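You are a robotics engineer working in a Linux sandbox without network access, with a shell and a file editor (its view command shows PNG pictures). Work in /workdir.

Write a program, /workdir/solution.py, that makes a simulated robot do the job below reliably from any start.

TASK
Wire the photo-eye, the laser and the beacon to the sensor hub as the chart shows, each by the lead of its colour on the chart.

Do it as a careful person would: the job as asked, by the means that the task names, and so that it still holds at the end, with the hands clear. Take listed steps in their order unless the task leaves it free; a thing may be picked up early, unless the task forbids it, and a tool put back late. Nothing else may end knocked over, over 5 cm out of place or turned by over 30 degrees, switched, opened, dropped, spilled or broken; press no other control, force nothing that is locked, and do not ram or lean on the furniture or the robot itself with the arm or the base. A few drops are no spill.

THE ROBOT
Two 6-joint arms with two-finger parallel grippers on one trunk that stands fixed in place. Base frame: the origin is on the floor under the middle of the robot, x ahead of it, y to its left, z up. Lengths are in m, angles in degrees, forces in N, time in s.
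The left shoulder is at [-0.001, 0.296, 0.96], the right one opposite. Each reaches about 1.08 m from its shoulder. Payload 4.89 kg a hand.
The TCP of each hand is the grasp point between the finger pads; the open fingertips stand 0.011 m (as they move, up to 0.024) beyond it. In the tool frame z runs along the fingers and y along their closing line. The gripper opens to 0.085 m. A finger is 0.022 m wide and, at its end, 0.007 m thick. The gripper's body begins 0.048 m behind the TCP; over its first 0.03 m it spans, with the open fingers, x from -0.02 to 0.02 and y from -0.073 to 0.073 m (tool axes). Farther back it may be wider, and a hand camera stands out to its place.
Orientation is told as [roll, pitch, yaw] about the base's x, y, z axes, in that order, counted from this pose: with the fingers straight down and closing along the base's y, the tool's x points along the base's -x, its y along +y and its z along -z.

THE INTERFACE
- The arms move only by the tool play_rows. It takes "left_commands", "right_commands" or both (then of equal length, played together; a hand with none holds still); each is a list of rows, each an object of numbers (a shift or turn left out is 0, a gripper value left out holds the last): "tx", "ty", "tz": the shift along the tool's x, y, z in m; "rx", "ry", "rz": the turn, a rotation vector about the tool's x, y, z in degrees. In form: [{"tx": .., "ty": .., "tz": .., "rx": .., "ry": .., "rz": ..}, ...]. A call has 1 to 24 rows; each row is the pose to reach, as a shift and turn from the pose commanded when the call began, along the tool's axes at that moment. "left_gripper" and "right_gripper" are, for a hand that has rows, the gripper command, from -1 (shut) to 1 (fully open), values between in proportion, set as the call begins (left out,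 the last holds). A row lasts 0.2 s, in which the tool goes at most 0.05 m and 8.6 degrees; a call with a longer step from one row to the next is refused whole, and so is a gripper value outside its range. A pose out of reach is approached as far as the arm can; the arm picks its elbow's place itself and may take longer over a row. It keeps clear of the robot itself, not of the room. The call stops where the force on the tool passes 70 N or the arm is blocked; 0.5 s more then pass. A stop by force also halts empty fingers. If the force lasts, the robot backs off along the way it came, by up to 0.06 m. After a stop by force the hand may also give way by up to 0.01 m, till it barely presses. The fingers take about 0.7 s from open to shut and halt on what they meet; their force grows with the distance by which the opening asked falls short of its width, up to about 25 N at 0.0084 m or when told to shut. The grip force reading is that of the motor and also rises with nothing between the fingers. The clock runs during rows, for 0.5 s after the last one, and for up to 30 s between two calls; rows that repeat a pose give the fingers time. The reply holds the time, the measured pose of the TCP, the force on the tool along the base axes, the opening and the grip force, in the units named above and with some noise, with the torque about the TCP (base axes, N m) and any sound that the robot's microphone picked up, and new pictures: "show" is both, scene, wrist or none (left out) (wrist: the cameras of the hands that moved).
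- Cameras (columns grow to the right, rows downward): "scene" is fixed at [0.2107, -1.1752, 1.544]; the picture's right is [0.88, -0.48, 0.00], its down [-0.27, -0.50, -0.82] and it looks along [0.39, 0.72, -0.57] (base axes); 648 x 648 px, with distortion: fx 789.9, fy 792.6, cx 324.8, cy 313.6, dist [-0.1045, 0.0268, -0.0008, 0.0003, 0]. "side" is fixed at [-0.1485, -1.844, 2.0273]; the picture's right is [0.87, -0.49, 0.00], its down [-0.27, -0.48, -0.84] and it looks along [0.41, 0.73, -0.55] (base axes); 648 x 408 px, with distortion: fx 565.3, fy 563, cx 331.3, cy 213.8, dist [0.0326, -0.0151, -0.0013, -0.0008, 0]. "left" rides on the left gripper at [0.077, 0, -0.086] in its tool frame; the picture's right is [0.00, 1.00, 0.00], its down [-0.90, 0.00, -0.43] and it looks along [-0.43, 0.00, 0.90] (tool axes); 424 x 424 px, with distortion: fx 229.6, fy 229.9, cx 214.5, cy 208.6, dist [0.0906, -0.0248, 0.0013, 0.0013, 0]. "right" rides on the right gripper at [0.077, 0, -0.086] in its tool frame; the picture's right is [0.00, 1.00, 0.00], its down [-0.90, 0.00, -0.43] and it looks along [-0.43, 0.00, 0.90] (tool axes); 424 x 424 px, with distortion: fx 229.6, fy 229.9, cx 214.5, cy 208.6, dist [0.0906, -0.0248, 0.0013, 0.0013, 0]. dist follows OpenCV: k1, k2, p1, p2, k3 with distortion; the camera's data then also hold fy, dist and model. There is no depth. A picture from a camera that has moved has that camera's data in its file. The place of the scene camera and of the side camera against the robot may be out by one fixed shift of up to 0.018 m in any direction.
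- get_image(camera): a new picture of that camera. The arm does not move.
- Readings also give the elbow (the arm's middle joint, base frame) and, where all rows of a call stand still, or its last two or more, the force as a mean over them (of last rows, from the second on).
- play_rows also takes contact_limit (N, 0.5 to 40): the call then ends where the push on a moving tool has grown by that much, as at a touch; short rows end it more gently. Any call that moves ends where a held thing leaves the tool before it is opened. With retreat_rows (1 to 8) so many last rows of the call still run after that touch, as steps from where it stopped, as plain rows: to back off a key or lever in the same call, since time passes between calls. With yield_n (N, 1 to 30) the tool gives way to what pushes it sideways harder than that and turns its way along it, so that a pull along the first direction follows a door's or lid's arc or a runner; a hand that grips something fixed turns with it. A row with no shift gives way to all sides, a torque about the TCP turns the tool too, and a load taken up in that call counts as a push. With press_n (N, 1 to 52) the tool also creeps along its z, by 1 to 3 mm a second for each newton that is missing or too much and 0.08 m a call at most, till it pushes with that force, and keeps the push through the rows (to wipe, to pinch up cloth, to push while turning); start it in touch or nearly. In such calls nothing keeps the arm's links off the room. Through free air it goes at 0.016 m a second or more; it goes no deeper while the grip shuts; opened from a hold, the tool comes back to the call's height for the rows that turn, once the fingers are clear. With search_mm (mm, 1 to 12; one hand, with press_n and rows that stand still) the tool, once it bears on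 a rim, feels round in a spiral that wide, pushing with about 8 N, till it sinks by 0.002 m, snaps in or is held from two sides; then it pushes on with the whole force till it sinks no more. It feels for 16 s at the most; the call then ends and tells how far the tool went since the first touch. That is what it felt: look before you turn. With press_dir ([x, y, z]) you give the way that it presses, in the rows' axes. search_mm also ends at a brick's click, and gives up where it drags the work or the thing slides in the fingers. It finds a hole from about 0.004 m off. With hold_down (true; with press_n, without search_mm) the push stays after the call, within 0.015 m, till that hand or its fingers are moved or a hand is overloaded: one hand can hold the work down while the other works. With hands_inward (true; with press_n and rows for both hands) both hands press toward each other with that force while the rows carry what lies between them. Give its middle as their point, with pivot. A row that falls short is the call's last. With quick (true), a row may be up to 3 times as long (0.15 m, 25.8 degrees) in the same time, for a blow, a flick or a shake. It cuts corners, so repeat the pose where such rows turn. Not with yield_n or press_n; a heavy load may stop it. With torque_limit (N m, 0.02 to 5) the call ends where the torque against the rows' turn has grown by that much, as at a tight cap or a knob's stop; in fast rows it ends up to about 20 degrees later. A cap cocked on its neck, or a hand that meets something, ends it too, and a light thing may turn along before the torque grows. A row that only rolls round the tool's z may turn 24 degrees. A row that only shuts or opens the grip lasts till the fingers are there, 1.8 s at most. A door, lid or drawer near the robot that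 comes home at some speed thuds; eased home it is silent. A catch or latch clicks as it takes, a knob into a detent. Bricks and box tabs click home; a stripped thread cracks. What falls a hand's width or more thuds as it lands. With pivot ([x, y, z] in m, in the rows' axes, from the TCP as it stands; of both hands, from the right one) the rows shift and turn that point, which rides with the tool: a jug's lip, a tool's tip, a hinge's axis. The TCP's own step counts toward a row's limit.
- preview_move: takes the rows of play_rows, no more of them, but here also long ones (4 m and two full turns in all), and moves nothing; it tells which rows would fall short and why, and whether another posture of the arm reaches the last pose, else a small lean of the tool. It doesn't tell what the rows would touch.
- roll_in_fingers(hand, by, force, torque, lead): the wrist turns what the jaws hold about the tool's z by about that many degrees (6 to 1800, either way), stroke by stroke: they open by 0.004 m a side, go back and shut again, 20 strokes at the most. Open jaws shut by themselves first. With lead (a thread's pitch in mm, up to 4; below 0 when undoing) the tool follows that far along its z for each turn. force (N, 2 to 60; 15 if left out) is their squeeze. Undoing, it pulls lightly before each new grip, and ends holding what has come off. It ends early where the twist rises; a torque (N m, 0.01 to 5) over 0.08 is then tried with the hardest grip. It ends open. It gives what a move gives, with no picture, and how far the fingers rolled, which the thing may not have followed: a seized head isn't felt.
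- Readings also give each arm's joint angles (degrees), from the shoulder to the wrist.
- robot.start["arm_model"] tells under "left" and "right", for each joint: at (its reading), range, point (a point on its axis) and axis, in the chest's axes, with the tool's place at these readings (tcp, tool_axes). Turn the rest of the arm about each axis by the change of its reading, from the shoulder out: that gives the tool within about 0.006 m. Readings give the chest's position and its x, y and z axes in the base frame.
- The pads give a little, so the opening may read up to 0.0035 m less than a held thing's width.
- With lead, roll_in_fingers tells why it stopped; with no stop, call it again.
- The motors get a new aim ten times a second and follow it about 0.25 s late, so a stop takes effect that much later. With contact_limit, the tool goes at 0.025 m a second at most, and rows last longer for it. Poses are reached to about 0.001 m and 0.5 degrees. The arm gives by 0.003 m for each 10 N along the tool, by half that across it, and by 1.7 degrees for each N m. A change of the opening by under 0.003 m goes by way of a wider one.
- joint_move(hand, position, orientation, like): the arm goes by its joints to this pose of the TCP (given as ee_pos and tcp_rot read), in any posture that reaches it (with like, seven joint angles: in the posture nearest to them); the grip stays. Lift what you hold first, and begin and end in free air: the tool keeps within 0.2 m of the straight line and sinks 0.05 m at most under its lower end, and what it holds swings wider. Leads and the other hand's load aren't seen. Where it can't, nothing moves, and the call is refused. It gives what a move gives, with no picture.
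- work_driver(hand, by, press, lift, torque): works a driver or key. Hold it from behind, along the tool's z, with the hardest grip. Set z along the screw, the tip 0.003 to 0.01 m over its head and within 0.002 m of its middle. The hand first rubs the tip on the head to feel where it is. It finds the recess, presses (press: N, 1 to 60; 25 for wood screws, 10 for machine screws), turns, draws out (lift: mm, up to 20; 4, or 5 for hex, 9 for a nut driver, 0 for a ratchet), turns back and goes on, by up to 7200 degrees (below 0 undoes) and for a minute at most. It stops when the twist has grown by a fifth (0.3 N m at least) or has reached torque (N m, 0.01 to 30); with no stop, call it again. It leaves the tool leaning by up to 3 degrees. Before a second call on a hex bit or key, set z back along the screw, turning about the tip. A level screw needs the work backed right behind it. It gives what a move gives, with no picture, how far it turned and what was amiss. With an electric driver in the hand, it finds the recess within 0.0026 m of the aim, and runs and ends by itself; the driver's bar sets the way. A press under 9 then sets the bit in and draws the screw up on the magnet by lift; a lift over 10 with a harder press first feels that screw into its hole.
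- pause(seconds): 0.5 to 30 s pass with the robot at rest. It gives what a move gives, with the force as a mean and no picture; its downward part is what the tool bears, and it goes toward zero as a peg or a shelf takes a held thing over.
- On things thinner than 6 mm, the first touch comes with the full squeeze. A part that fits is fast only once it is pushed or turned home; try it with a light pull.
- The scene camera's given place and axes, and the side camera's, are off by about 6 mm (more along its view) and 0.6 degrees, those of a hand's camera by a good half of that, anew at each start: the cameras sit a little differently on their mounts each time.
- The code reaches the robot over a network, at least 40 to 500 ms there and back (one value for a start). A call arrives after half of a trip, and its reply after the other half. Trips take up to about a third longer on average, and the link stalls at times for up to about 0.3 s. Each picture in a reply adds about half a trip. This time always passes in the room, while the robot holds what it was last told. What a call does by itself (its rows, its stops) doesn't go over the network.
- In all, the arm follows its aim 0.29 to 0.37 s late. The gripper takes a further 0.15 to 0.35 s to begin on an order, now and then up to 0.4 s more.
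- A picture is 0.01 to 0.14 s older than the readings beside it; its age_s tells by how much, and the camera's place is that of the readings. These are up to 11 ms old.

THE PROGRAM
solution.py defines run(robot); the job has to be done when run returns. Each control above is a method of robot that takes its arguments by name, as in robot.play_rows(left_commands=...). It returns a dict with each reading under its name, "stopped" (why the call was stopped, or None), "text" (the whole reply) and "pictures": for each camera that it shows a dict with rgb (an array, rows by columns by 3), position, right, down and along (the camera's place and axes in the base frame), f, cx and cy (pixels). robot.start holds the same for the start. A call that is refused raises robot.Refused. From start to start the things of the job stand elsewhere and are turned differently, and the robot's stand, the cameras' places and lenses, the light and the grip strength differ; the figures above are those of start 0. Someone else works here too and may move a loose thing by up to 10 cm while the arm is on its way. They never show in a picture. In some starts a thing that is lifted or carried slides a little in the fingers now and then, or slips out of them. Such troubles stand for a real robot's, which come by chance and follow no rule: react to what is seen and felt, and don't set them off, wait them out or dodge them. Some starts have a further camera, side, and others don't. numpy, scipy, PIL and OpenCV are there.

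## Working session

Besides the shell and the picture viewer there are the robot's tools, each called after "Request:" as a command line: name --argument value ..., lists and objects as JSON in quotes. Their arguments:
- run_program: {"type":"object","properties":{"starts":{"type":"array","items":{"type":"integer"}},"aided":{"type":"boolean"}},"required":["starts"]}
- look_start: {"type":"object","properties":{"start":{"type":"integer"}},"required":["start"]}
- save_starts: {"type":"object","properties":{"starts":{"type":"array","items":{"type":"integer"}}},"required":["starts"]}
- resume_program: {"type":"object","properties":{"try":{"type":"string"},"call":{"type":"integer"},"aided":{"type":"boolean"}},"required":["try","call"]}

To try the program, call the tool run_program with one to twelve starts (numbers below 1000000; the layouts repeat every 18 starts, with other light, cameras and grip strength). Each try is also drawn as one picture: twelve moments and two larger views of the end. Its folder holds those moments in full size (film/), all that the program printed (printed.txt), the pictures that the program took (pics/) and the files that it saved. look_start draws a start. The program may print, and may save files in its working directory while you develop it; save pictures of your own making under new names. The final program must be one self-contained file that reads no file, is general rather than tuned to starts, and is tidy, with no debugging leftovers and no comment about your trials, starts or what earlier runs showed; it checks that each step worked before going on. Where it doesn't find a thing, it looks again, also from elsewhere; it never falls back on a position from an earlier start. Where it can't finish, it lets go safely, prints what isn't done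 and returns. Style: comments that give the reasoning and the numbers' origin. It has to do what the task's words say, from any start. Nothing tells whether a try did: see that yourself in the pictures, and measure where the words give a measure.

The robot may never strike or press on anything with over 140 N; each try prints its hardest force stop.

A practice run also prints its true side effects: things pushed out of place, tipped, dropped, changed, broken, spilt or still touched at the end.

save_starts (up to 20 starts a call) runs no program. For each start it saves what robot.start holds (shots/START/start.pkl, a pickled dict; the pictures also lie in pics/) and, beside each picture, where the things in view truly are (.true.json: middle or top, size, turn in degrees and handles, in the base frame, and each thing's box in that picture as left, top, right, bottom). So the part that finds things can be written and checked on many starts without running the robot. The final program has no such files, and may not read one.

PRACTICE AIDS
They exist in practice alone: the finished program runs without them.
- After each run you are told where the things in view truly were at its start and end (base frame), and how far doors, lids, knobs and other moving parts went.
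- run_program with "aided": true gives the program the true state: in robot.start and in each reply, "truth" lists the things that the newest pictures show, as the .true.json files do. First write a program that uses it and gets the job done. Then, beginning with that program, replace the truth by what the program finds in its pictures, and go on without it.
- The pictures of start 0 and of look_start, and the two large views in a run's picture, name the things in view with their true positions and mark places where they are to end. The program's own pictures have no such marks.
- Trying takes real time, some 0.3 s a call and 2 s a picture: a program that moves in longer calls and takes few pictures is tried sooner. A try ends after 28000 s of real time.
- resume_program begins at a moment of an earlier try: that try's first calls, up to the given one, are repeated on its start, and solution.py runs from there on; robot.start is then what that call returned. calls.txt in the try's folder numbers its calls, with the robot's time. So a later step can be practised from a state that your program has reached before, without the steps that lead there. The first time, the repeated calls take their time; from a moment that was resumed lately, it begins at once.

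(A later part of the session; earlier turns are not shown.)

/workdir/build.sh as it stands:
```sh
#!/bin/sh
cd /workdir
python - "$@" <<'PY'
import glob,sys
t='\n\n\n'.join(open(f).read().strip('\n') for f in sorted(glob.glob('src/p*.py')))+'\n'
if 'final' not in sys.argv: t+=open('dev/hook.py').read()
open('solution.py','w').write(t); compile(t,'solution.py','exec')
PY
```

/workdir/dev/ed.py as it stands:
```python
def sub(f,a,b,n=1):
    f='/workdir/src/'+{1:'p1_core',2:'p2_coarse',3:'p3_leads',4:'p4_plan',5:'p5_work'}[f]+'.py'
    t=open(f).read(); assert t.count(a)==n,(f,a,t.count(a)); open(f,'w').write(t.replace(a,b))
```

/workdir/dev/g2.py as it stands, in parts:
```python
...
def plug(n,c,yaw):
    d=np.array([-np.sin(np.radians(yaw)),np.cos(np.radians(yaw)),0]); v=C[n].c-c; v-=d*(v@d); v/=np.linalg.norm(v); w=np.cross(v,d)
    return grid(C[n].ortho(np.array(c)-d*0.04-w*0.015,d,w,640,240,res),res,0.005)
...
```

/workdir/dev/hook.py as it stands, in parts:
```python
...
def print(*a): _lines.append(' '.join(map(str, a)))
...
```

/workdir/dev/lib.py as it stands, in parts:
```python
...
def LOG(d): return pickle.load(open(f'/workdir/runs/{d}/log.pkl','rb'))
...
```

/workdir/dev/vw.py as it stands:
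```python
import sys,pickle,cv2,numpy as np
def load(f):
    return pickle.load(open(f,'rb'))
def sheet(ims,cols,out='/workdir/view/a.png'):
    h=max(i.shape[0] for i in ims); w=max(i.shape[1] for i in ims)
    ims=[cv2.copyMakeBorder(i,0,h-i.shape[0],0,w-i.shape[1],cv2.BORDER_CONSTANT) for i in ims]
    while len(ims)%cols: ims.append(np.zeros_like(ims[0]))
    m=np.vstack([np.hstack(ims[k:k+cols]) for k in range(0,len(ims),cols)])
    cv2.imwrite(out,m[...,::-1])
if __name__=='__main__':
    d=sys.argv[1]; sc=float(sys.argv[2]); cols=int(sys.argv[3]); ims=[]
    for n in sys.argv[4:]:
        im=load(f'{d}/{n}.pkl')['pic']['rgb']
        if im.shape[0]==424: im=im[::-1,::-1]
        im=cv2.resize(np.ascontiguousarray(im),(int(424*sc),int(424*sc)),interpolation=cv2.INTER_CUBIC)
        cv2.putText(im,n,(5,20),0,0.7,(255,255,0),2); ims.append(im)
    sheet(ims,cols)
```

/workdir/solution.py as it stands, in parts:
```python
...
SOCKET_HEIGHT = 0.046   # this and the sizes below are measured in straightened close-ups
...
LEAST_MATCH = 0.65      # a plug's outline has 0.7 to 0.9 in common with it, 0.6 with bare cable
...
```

Request:
run_program --starts '[264,265,266]' --aided true

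```text
start 264: the program ran to its end; ended at 919 s after 408 calls; force stops 0; side effects: none; picture: runs/014_start264/film.png
truly, at the start (base frame, m): yellow lead middle [0.695, -0.194, 0.723]; yellow plug middle [0.66, 0.028, 0.727], turned 11.0 degrees; yellow plug middle [0.745, -0.413, 0.727], turned -160.0 degrees; green lead middle [0.629, -0.341, 0.723]; green plug middle [0.607, -0.119, 0.727], turned 6.0 degrees; green plug middle [0.651, -0.564, 0.727], turned -174.0 degrees; orange lead middle [0.707, -0.341, 0.724]; orange plug middle [0.716, -0.121, 0.728], turned -11.0 degrees; orange plug middle [0.712, -0.564, 0.727], turned 178.0 degrees
truly, at the end (base frame, m): yellow lead middle [0.665, -0.14, 0.742]; yellow plug middle [0.764, -0.015, 0.766], turned -90.0 degrees; yellow plug middle [0.764, -0.277, 0.766], turned -90.0 degrees; green lead middle [0.663, -0.235, 0.741]; green plug middle [0.764, -0.115, 0.765], turned -89.0 degrees; green plug middle [0.763, -0.367, 0.765], turned -90.0 degrees; orange lead middle [0.666, -0.363, 0.746]; orange plug middle [0.764, -0.233, 0.766], turned -90.0 degrees; orange plug middle [0.764, -0.505, 0.766], turned -90.0 degrees; folded orange t-shirt middle [0.723, 0.254, 0.751], turned -89.0 degrees; folded yellow t-shirt middle [0.72, 0.258, 0.73], turned -91.0 degrees
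Mog Moo Ply [The yellow plug did not go in.] Ply [The yellow plug did not go in.] Ply [The yellow plug did not go in.] Ply [The yellow plug did not go in.] Ply [The yellow plug did not go in.] Ply [The yellow plug did not go in.] Ply Ply Plg Plg Plo Plo [All three devices are wired.]

start 265: the program ran to its end; ended at 985 s after 406 calls; force stops 0; side effects: none; picture: runs/014_start265/film.png
truly, at the start (base frame, m): yellow lead middle [0.69, -0.179, 0.723]; yellow plug middle [0.706, 0.043, 0.727], turned -5.0 degrees; yellow plug middle [0.685, -0.402, 0.727], turned 178.0 degrees; green lead middle [0.62, -0.218, 0.723]; green plug middle [0.608, 0.005, 0.727], turned 3.0 degrees; green plug middle [0.633, -0.442, 0.727], turned -177.0 degrees; orange lead middle [0.727, -0.348, 0.723]; orange plug middle [0.724, -0.125, 0.727], turned 6.0 degrees; orange plug middle [0.703, -0.57, 0.727], turned 170.0 degrees; folded orange t-shirt middle [0.723, 0.254, 0.751], turned -89.0 degrees; folded yellow t-shirt middle [0.72, 0.258, 0.73], turned -91.0 degrees
truly, at the end (base frame, m): yellow lead middle [0.666, -0.141, 0.742]; yellow plug middle [0.764, -0.015, 0.766], turned -90.0 degrees; yellow plug middle [0.764, -0.277, 0.766], turned -90.0 degrees; green lead middle [0.663, -0.235, 0.742]; green plug middle [0.764, -0.115, 0.766], turned -90.0 degrees; green plug middle [0.764, -0.367, 0.766], turned -90.0 degrees; orange lead middle [0.667, -0.363, 0.746]; orange plug middle [0.764, -0.232, 0.766], turned -90.0 degrees; orange plug middle [0.764, -0.505, 0.766], turned -90.0 degrees; folded orange t-shirt middle [0.723, 0.254, 0.751], turned -89.0 degrees; folded yellow t-shirt middle [0.72, 0.258, 0.73], turned -91.0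 degrees
Mog Moo Ply [The yellow plug did not go in.] Ply [The yellow plug did not go in.] Ply [The yellow plug did not go in.] Ply [The yellow plug did not go in.] Ply [The yellow plug did not go in.] Ply [The yellow plug did not go in.] Ply Ply Plg Plg Plo Plo [All three devices are wired.]

start 266: the program ran to its end; ended at 1100 s after 505 calls; force stops 0; side effects: none; picture: runs/014_start266/film.png
truly, at the start (base frame, m): yellow lead middle [0.715, -0.305, 0.723]; yellow plug middle [0.698, -0.085, 0.727], turned -2.0 degrees; yellow plug middle [0.738, -0.526, 0.727], turned 179.0 degrees; green lead middle [0.735, -0.3, 0.724]; green plug middle [0.757, -0.078, 0.727], turned 6.0 degrees; green plug middle [0.683, -0.518, 0.727], turned 167.0 degrees; orange lead middle [0.785, -0.388, 0.723]; orange plug middle [0.773, -0.165, 0.727], turned 2.0 degrees; orange plug middle [0.8, -0.611, 0.727], turned -176.0 degrees; folded orange t-shirt middle [0.773, 0.204, 0.751], turned -89.0 degrees; folded yellow t-shirt middle [0.77, 0.207, 0.73], turned -91.0 degrees
truly, at the end (base frame, m): yellow lead middle [0.715, -0.191, 0.742]; yellow plug middle [0.814, -0.065, 0.766], turned -90.0 degrees; yellow plug middle [0.814, -0.328, 0.766], turned -90.0 degrees; green lead middle [0.713, -0.286, 0.742]; green plug middle [0.814, -0.165, 0.766], turned -90.0 degrees; green plug middle [0.813, -0.418, 0.766], turned -90.0 degrees; orange lead middle [0.716, -0.414, 0.746]; orange plug middle [0.814, -0.283, 0.766], turned -90.0 degrees; orange plug middle [0.814, -0.555, 0.766], turned -90.0 degrees; folded orange t-shirt middle [0.773, 0.204, 0.751], turned -89.0 degrees; folded yellow t-shirt middle [0.77, 0.207, 0.73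], turned -91.0 degrees
Mog Moo Moo Ply [The yellow plug did not go in.] Mog Ply [The yellow plug did not go in.] Ply [The yellow plug did not go in.] Ply [The yellow plug did not go in.] Ply [The yellow plug did not go in.] Ply [The yellow plug did not go in.] Ply Ply Moo Plg Moo Plg Plo Plo [All three devices are wired.]
```

```bash
cd /workdir && grep -h "push" runs/014_start264/full.txt | head -8; python - <<'EOF'
import pickle
log=pickle.load(open('runs/014_start264/log.pkl','rb'))
n=0
for i,(nm,k,o) in enumerate(log):
    if k.get('contact_limit')==20: print(i,len(k['right_commands']),o['right_ee_pos'],o['right_wrist_force'][0],(o['stopped'] or '')[:40]); n+=1
    if n>6: break
EOF
```

```text
   push False [-0.0337  0.2467  0.0615] None
   push False [-0.0309  0.2466  0.0625] None
   push False [-0.029   0.2466  0.0624] None
   push False [-0.0289  0.2468  0.0617] None
   push False [-0.0259  0.2466  0.0619] None
   push False [-0.03    0.2471  0.0609] None
   push True [-0.0226  0.2467  0.0625] snap
   push True [-0.0223 -0.0157  0.0618] snap
89 20 [0.7466, -0.015, 0.7824] 0.1 stopped in row 8 (right hand): the force
118 20 [0.7494, -0.0151, 0.7834] -0.2 stopped in row 10 (right hand): the forc
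148 20 [0.7513, -0.0151, 0.7833] 2.2 stopped in row 14 (right hand): the forc
177 19 [0.7514, -0.0149, 0.7826] 2.5 stopped in row 11 (right hand): the forc
205 20 [0.7544, -0.0151, 0.7828] 1.0 stopped in row 16 (right hand): the forc
235 20 [0.7503, -0.0146, 0.7818] 1.1 stopped in row 12 (right hand): the forc
265 20 [0.7577, -0.015, 0.7834] -1.2 stopped in row 19 (right hand): the forc
```

```bash
cd /workdir && cat > dev/weak.py <<'EOF'


class _Weak:
    """Test only: first pushes stop short; a later carry is refused."""
    def __init__(s, r): s._r = r; s.start = s.last = r.start; s.Refused = r.Refused; s.n = s.done = s.held = 0
    def __getattr__(s, n): return getattr(s._r, n)
    def play_rows(s, **k):
        if k.get('contact_limit') == 20 and len(k['right_commands']) > 10:
            s.n += 1; far = (0.0190, 0.0200, 0.0210, 0.0205, 0.03)[min(s.n - 1, 4)]
            k['right_commands'] = [dict(r, tx=max(r['tx'], -far)) for r in k['right_commands']]
        if s.n >= 5 and k.get('contact_limit') == 6 and s.held and not s.done:
            s.done = 1; k['right_commands'] = [dict(tx=0.5)]
        if 'right_gripper' in k: s.held = k['right_gripper'] == -1
        return s._r.play_rows(**k)
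_run2 = run
def run(robot): _run2(_Weak(robot))
EOF
./build.sh && cat dev/weak.py >> solution.py
```

```text
(no output)
```

Request:
run_program --starts '[267,268]' --aided true

```text
start 267: the program ran to its end; ended at 672 s after 326 calls; force stops 0; side effects: none; picture: runs/015_start267/film.png
truly, at the start (base frame, m): yellow lead middle [0.706, -0.267, 0.727]; yellow plug middle [0.723, -0.044, 0.727], turned 175.0 degrees; yellow plug middle [0.69, -0.491, 0.727], turned -4.0 degrees; green lead middle [0.668, -0.387, 0.723]; green plug middle [0.68, -0.163, 0.727], turned -3.0 degrees; green plug middle [0.656, -0.61, 0.727], turned 177.0 degrees; orange lead middle [0.755, -0.36, 0.723]; orange plug middle [0.785, -0.139, 0.727], turned -5.0 degrees; orange plug middle [0.754, -0.583, 0.727], turned -171.0 degrees
truly, at the end (base frame, m): yellow lead middle [0.719, -0.205, 0.746]; yellow plug middle [0.814, -0.065, 0.766], turned 90.0 degrees; yellow plug middle [0.813, -0.328, 0.765], turned 93.0 degrees; green lead middle [0.713, -0.286, 0.744]; green plug middle [0.814, -0.165, 0.765], turned -90.0 degrees; green plug middle [0.814, -0.417, 0.766], turned -90.0 degrees; orange lead middle [0.681, -0.419, 0.728]; orange plug middle [0.779, -0.251, 0.729], turned -60.0 degrees; orange plug middle [0.712, -0.628, 0.728], turned -157.0 degrees
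Mog Moo Ply [The yellow plug did not go in.] Ply Puy Ply Puy Plg Pug Plg Puy Plo [Not wired: beacon; row 1 steps farther tha]

start 268: the program ran to its end; ended at 819 s after 375 calls; force stops 0; side effects: none; picture: runs/015_start268/film.png
truly, at the start (base frame, m): yellow lead middle [0.663, -0.176, 0.724]; yellow plug middle [0.705, 0.043, 0.727], turned -10.0 degrees; yellow plug middle [0.616, -0.395, 0.728], turned 165.0 degrees; green lead middle [0.641, -0.348, 0.723]; green plug middle [0.658, -0.126, 0.727], turned -6.0 degrees; green plug middle [0.622, -0.57, 0.727], turned 175.0 degrees; orange lead middle [0.728, -0.311, 0.723]; orange plug middle [0.733, -0.088, 0.727], turned -1.0 degrees; orange plug middle [0.723, -0.535, 0.727], turned 179.0 degrees
truly, at the end (base frame, m): yellow lead middle [0.665, -0.141, 0.741]; yellow plug middle [0.764, -0.015, 0.766], turned -90.0 degrees; yellow plug middle [0.763, -0.277, 0.765], turned -90.0 degrees; green lead middle [0.65, -0.225, 0.734]; green plug middle [0.764, -0.115, 0.766], turned -90.0 degrees; green plug middle [0.737, -0.379, 0.728], turned -112.0 degrees; orange lead middle [0.621, -0.788, 0.723]; orange plug middle [0.616, -0.563, 0.728], turned 3.0 degrees; orange plug middle [0.617, -1.011, 0.728], turned 174.0 degrees
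Mog Moo Moo Ply [The yellow plug did not go in.] Mog Ply [The yellow plug did not go in.] Mog Ply Mog Puy Ply Puy Plg Plg [Not wired: laser, beacon; row 1 steps fart]
```

```bash
cd /workdir && grep -v "shift\|plug \[" runs/015_start267/full.txt | sed -n '8,50p' | cut -c1-110; cd dev; python - <<'EOF'
from lib import *
log=LOG('015_start267')
ims=[o['pictures']['right']['rgb'] for n,k,o in log if n=='get_image']
print(len(ims))
import glob
from PIL import Image
f=sorted(glob.glob('/workdir/runs/015_start267/film/*'))
print(f[-3:])
vsheet([cv2.resize(im[:230],None,fx=1.5,fy=1.5) for im in ims[-7:-1]],2)
EOF
```

```text
   push False [-0.0263  0.2437  0.0613] None
The yellow plug did not go in.
240 5 y:0.468 g:0.408! o:0.334!
Plugging the yellow lead into its left socket.
   push False [-0.0244  0.2438  0.0622] None
292 5 y:0.474 g:0.410! o:0.334! -24.2
Pushing a yellow plug home again.
   push True [-0.0219  0.2438  0.063 ] snap
328 5 y:0.482 g:0.402! o:0.328! -21.6
Plugging the yellow lead into its right socket.
   push False [-0.024  -0.0184  0.062 ] None
377 5 y:0.474 g:0.406! o:0.330! -21.7 -22.8
Pushing a yellow plug home again.
   push True [-0.0203 -0.0185  0.0644] snap
411 5 y:0.478 g:0.412! o:0.328! -21.8 -20.8
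419 7 y:0.478 g:0.464 o:0.473 -21.8 -20.8
Plugging the green lead into its left socket.
   push False [-0.0247  0.1437  0.0608] None
476 5 y:0.480 g:0.472 o:0.336! -21.7 -20.7 -26.2
Pushing a green plug home again.
   push True [-0.0223  0.1438  0.0634] snap
510 5 y:0.484 g:0.472 o:0.334! -21.5 -20.8 -21.1
Plugging the green lead into its right socket.
   push True [-0.0214 -0.1087  0.0621] snap
559 5 y:0.508! g:0.472 o:0.326! -22.0 -22.2 -21.1 -20.8
570 7 y:0.508! g:0.476 o:0.477 -22.0 -22.2 -21.1 -20.8
588 12 y:0.503! g:0.476 o:0.491 -22.0 -22.2 -21.1 -20.8
Pushing a yellow plug home again.
   push False [-0.0215 -0.0185  0.0656] None
624 5 y:0.491 g:0.464 o:0.334! -21.7 -20.9 -21.0 -20.9
632 7 y:0.491 g:0.462 o:0.472 -21.7 -20.9 -21.0 -20.9
Plugging the orange lead into its left socket.
Not wired: beacon; row 1 steps farther than a row can; nothing moved.
96
['/workdir/runs/015_start267/film/09_451s.png', '/workdir/runs/015_start267/film/10_559s.png', '/workdir/runs/015_start267/film/11_672s.png']
```

View /workdir/view/a.png

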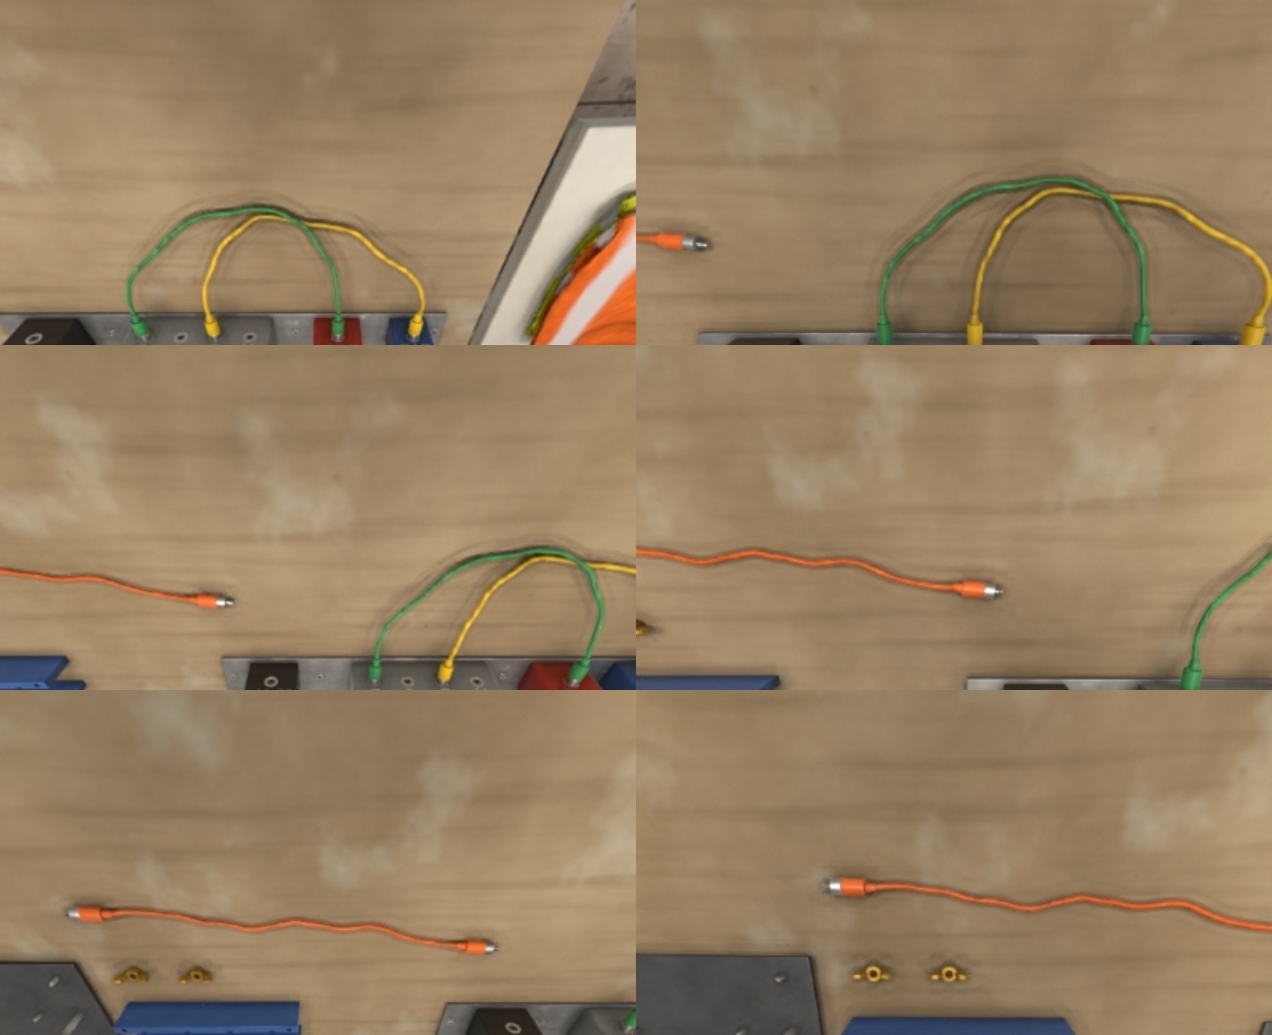

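```bash
cd /workdir && ./build.sh final && awk 'length>100' solution.py; wc -l solution.py; sed -n '/^def push_home/,$p' solution.py; python - <<'EOF'
import ast,re
src=open('/workdir/solution.py').read(); tree=ast.parse(src)
names=[n.name for n in ast.walk(tree) if isinstance(n,(ast.FunctionDef,ast.ClassDef))]
for n in tree.body:
    if isinstance(n,ast.Assign):
        names+=[x.id for t in n.targets for x in ast.walk(t) if isinstance(x,ast.Name)]
    if isinstance(n,(ast.Import,ast.ImportFrom)): names+=[a.asname or a.name for a in n.names]
print('unused:',[n for n in set(names) if len(re.findall(r'\b'+n+r'\b',src))<2])
print([l for l in src.splitlines() if re.search(r'\b(start \d|trial|run \d|debug|open\(|pickle|truth)',l)])
EOF
```

```text
1182 solution.py
def push_home(hand):
    """Pushes the held plug straight in, and tells whether it was heard to snap home."""
    # The pin slides in with 9 N, or with twice that if it rubs. The fingers stay 3 mm off the face.
    deepest = np.r_[-0.014, hand.place[1:]]
    hand.move(deepest, axes=tool_axes(), step=0.0015, rest=0, contact_limit=20)
    return "snap" in str(hand.reply.get("heard"))


def sticks(hand):
    """Whether the held plug may be left in its socket: a pin that is half in bears a 4 N pull."""
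    return hand.place[0] > HOME_X - 0.004 and not hand.move(
        hand.place - 0.006 * X, step=0.0005, rest=0, contact_limit=3)


def plug_in(hand, colour, plug, y, trailing):
    """Takes a plug that lies on the bench to the socket at y, and tells whether it snapped home.
    trailing tells that the lead's other end is loose, and to the right."""
    view = hover(hand, plug.place, plug.yaw, PLUG_OPENING)
    lying = Plug(at_height(plug.place, PLUG_RADIUS), plug.yaw)
    seen = fit_plug([view], [open_hand_shares(view, colour)], lying)
    if (seen.match < LEAST_MATCH or np.linalg.norm(seen.place - lying.place) > 0.005
            or seen.axis @ lying.axis < 0.97):
        print(f"The {colour} plug is not where it was seen.")
        return False
    if not take(hand, seen.place, seen.yaw, PLUG_OPENING, [PLUG_HELD]):
        return False
    # The plug was taken on the bench, so it rises to the socket just as far as the hand does.
    before = np.array([BEFORE_SOCKET, y, hand.place[2] + SOCKET_HEIGHT - PLUG_RADIUS])
    # A bent lead that slides over the bench straightens, and its end swings off the front edge.
    # So it is drawn along straight till its end is in place, and bent only on the way back.
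    past = np.array([-0.12, y + 0.08, CARRY])
    if (hand.move(at_height(seen.place, CARRY), off_the_rail(seen.place), step=0.025, rest=0)
            and (not trailing or hand.move(past, axes=tool_axes(90), step=0.025, rest=0))
            and hand.move(np.array([FRONT_X, y, CARRY]), axes=tool_axes(), step=0.025, rest=0)
            and hand.move(at_height(before, CARRY), axes=tool_axes(), step=0.025, rest=0)
            and hand.move(before, axes=tool_axes(), step=0.02, rest=2, contact_limit=6)):
        hand.settle(before, tool_axes())
        snapped = push_home(hand)
        if snapped or sticks(hand):
            let_go(hand)
            return snapped
        hand.move(before, step=0.005)
    if hand.opening < PLUG_HELD - 0.005:
        print(f"The {colour} plug slipped out of the fingers.")
        let_go(hand)
        return False
    # The plug may have slid in the fingers. On the bench it can be seen and taken anew; a loose
    # lead is laid outside the bows of the wired ones.
    print(f"The {colour} plug did not go in.")
    place = np.array([-0.24, min(hand.place[1] + 0.08, 0.26)]) if trailing else seen.place
    yaw = 90 if trailing else seen.yaw
    hand.move(at_height(hand.place, CARRY), off_the_rail(hand.place), off_the_rail(place),
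              axes=tool_axes(yaw), step=0.025, rest=0)
    hand.move(at_height(place, CARRY), step=0.025, rest=0)
    set_down(hand, place, yaw)
    return False


def press_again(hand, plug, y):
    """Takes a plug that may not be home in the socket at y and pushes it; tells whether it did."""
    place = np.array([plug.place[0], y, SOCKET_HEIGHT + 0.007])
    hover(hand, place, 0, PLUG_OPENING)
    if not take(hand, place, 0, PLUG_OPENING, [PLUG_HELD]):
        return False
    # A plug that was home after all gives no snap, so here the next survey has to tell.
    push_home(hand)
    let_go(hand)
    return True


# ---------------------------------------------------------------- the job

# A lead that is left lying before the rail ends up under the wired ones, and snags them when it
# is drawn out. So the second and the third wait on the free strip of bench to the right, with
# their right plugs at these places; the third lies beyond the reach of the second's loose end.
LANES = (None, np.array([-0.25, -0.65]), np.array([-0.145, -0.76]))


class Job:
    """Looks, does the one handling that is due, and looks again, until all plugs are seen home."""

    def __init__(self, hand):
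        self.hand, self.undone = hand, list(DEVICES)
        self.wires, self.fixtures = [], None
        self.depths = {}    # by socket whose plug was pushed home: the x that it is to keep
        self.tried, self.laid_aside = [], Counter()

    def is_home(self, y, plug):
        """Whether the plug was pushed home, and has not come out again by more than the 1.5 mm
        within which surveys agree."""
        if not plug or y not in self.depths:
            return False
        self.depths[y] = max(self.depths[y], plug.place[0])
        return plug.place[0] > self.depths[y] - 0.0015

    def due(self, survey):
        """The wire whose lead is to be handled, and the end to be plugged in (0 left, 1 right;
        None to lay the lead aside). None if all plugs are home."""
        plugs = [[survey.plug_in(colour, y) for y in ys] for _, colour, ys in self.wires]
        home = [list(map(self.is_home, ys, pair)) for (_, _, ys), pair in zip(self.wires, plugs)]
        self.undone = [device for (device, _, _), pair in zip(self.wires, home) if not all(pair)]
        if not self.undone:
            return None
        first = [all(pair) for pair in home].index(False)
        for later in range(first + 1, len(self.wires)):
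            lead = survey.leads[self.wires[later][1]]
            # A lead's loose end comes to lie 0.1 m to the right of its right socket.
            in_the_way = lead and lead.line[:, 1].max() > self.wires[first][2][1] - 0.1
            if in_the_way and not any(plugs[later]) and self.laid_aside[later] < 6:
                return later, None
        return first, home[first].index(False)

    def clear(self, survey, colour, lead, side, anchor=None, lane=None):
        """Lays the lead's first plug free, or in the lane if the lead can be held near it."""
        others, anchored = survey.balls(but=colour), anchor is not None
        options = grasps(lead, side, anchored, self.fixtures, others, self.tried)[:12]
        if not options:
            print(f"The fingers have no room at the {colour} lead.")
            return
        grasp = options[0]
        if lane is not None and grasp.arc < 0.07:
            stops = np.array([lane[0], grasp.place[1] - 0.08]), lane + [0, grasp.arc]
        else:
            spots = [free_spot(lead, option, side, anchored, self.fixtures, others)
                     for option in options]
            best = np.argmin([option.cost + cost for option, (_, cost) in zip(options, spots)])
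            grasp, stops = options[best], spots[best][:1]
        print(f"Moving the {colour} lead.")
        self.tried.append(grasp.place)
        shift(self.hand, colour, grasp, stops, anchor)

    def lay_aside(self, survey, index):
        colour = self.wires[index][1]
        lead = survey.leads[colour]
        self.laid_aside[index] += 1
        right_end = np.argmin(lead.line[[0, -1], 1])
        self.clear(survey, colour, lead.from_end(right_end), -1, lane=LANES[index])

    def connect(self, survey, index, end):
        """Does what is next needed to plug this end in; tells whether it is now pushed home."""
        _, colour, ys = self.wires[index]
        lead = survey.leads[colour]
        loose, other = survey.plug_in(colour, ys[end]), survey.plug_in(colour, ys[1 - end])
        if loose:
            print(f"Pushing a {colour} plug home again.")
            return press_again(self.hand, loose, ys[end])
        if not lead:
            raise GiveUp(f"the {colour} lead was not found")
        # The left plug goes to the left socket, so that the lead hangs in an open bow.
        side, ends = (1, -1)[end], lead.line[[0, -1]]
        first = np.argmax(np.linalg.norm(ends - other.place, axis=1) if other else ends[:, 1])
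        lead = lead.from_end(first)
        if ready(lead, side, np.vstack([self.fixtures, survey.balls(but=colour)])):
            print(f"Plugging the {colour} lead into its {('left', 'right')[end]} socket.")
            return plug_in(self.hand, colour, lead.plugs[0], ys[end], not other)
        self.clear(survey, colour, lead, side, other)
        return False

    def handle(self, survey, index, end):
        if end is None:
            self.lay_aside(survey, index)
            return
        y = self.wires[index][2][end]
        self.depths.pop(y, None)
        if self.connect(survey, index, end):
            # The work frame is good to 2 mm.
            self.depths[y] = HOME_X - 0.002

    def do(self):
        own, hub = find_sockets(self.hand)
        self.fixtures = fixture_balls(own, hub)
        self.wires = [(device, colour, sorted((own[device], y), reverse=True))
                      for device, (colour, y) in read_chart(self.hand, hub).items()]
        # Six plugs and three leads to move make nine handlings; the rest is for second attempts.
        for _ in range(40):
            for survey in surveys(self.hand):
                due = self.due(survey)
                if due is None:
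                    return
                lead = survey.leads[self.wires[due[0]][1]]
                if lead and lead.whole:
                    break
            self.handle(survey, *due)
        raise GiveUp("too many attempts failed")


def run(robot):
    hand = Hand(robot, "right")
    job = Job(hand)
    try:
        # The right arm reaches everything; the left one waits before its own shoulder.
        Hand(robot, "left").move(np.array([0.42, 0.33, 1.08]), rest=0)
        job.do()
        print("All three devices are wired.")
    except (GiveUp, robot.Refused) as reason:
        print(f"Not wired: {', '.join(job.undone)}; {reason}.")
        if hand.shut:
            set_down(hand, hand.place, hand.yaw)
        hand.move(hand.place + 0.05 * Z, contact_limit=6)
unused: []
[]
```

```bash
cd /workdir/dev && python - <<'EOF'
from ed import sub
sub(5,'''    place = np.array([plug.place[0], y, SOCKET_HEIGHT + 0.007])
''','''    # No bench stops the fingers here. Aimed 0.007 m high, they end as they do on a lying plug.
    place = np.array([plug.place[0], y, SOCKET_HEIGHT + 0.007])
''')
sub(2,'''    base = hand.origin, hand.frame
''','''    base = hand.origin, hand.frame
    # Two pictures 0.16 m apart, from before the right shoulder and 0.4 m over the bench, give the
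    # rough places. Where they or the close-ups show too little, the next viewpoint is tried.
''')
sub(2,'''        end = max(rough.values())
''','''        # The close-ups take in each socket twice or more, from 0.2 to 0.3 m: a ring is then over
        # 12 pixels wide.
        end = max(rough.values())
''')
sub(2,'''    rows = {}
    for x, y, z in ((-0.17''','''    rows = {}
    # The chart stands behind the rail. It is read from one place after another, until each device
    # has a colour and a socket of its own.
    for x, y, z in ((-0.17''')
sub(4,'''    Costs are in metres of cable between the fingers and that plug.
''','''    Costs are in metres of cable between the fingers and that plug: a millimetre of room that is
    lacking toward another lead, which might be caught too, weighs as much as 0.1 m of it.
''')
sub(4,'''    goals = (np.arange(-0.255, -0.1, 0.03)[:, None] + 1j * np.arange(-0.5, 0.28, 0.03)).ravel()
''','''    # Places on the bench are complex numbers here, x + iy. The goals cover the part before the rail.
    goals = (np.arange(-0.255, -0.1, 0.03)[:, None] + 1j * np.arange(-0.5, 0.28, 0.03)).ravel()
''')
sub(4,"x + iy. The goals cover the part before the rail.","x + iy. The goals lie before the rail.")
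sub(5,'''    profile = np.nan_to_num(''','''    # The paint's profile across the lead tells whether it still lies there, and centres the grasp.
    profile = np.nan_to_num(''')
sub(5,'''    if (seen.match < LEAST_MATCH or np''','''    # A survey is good to 2 mm and a few degrees; 5 mm or 14 degrees mean that the plug has moved.
    if (seen.match < LEAST_MATCH or np''')
EOF
cd /workdir && ./build.sh final && awk 'length>100' solution.py; md5sum solution.py; cp solution.py dev/final_a.py
```

```text
4a33982573e2d61393992eccfba979e9  solution.py
```

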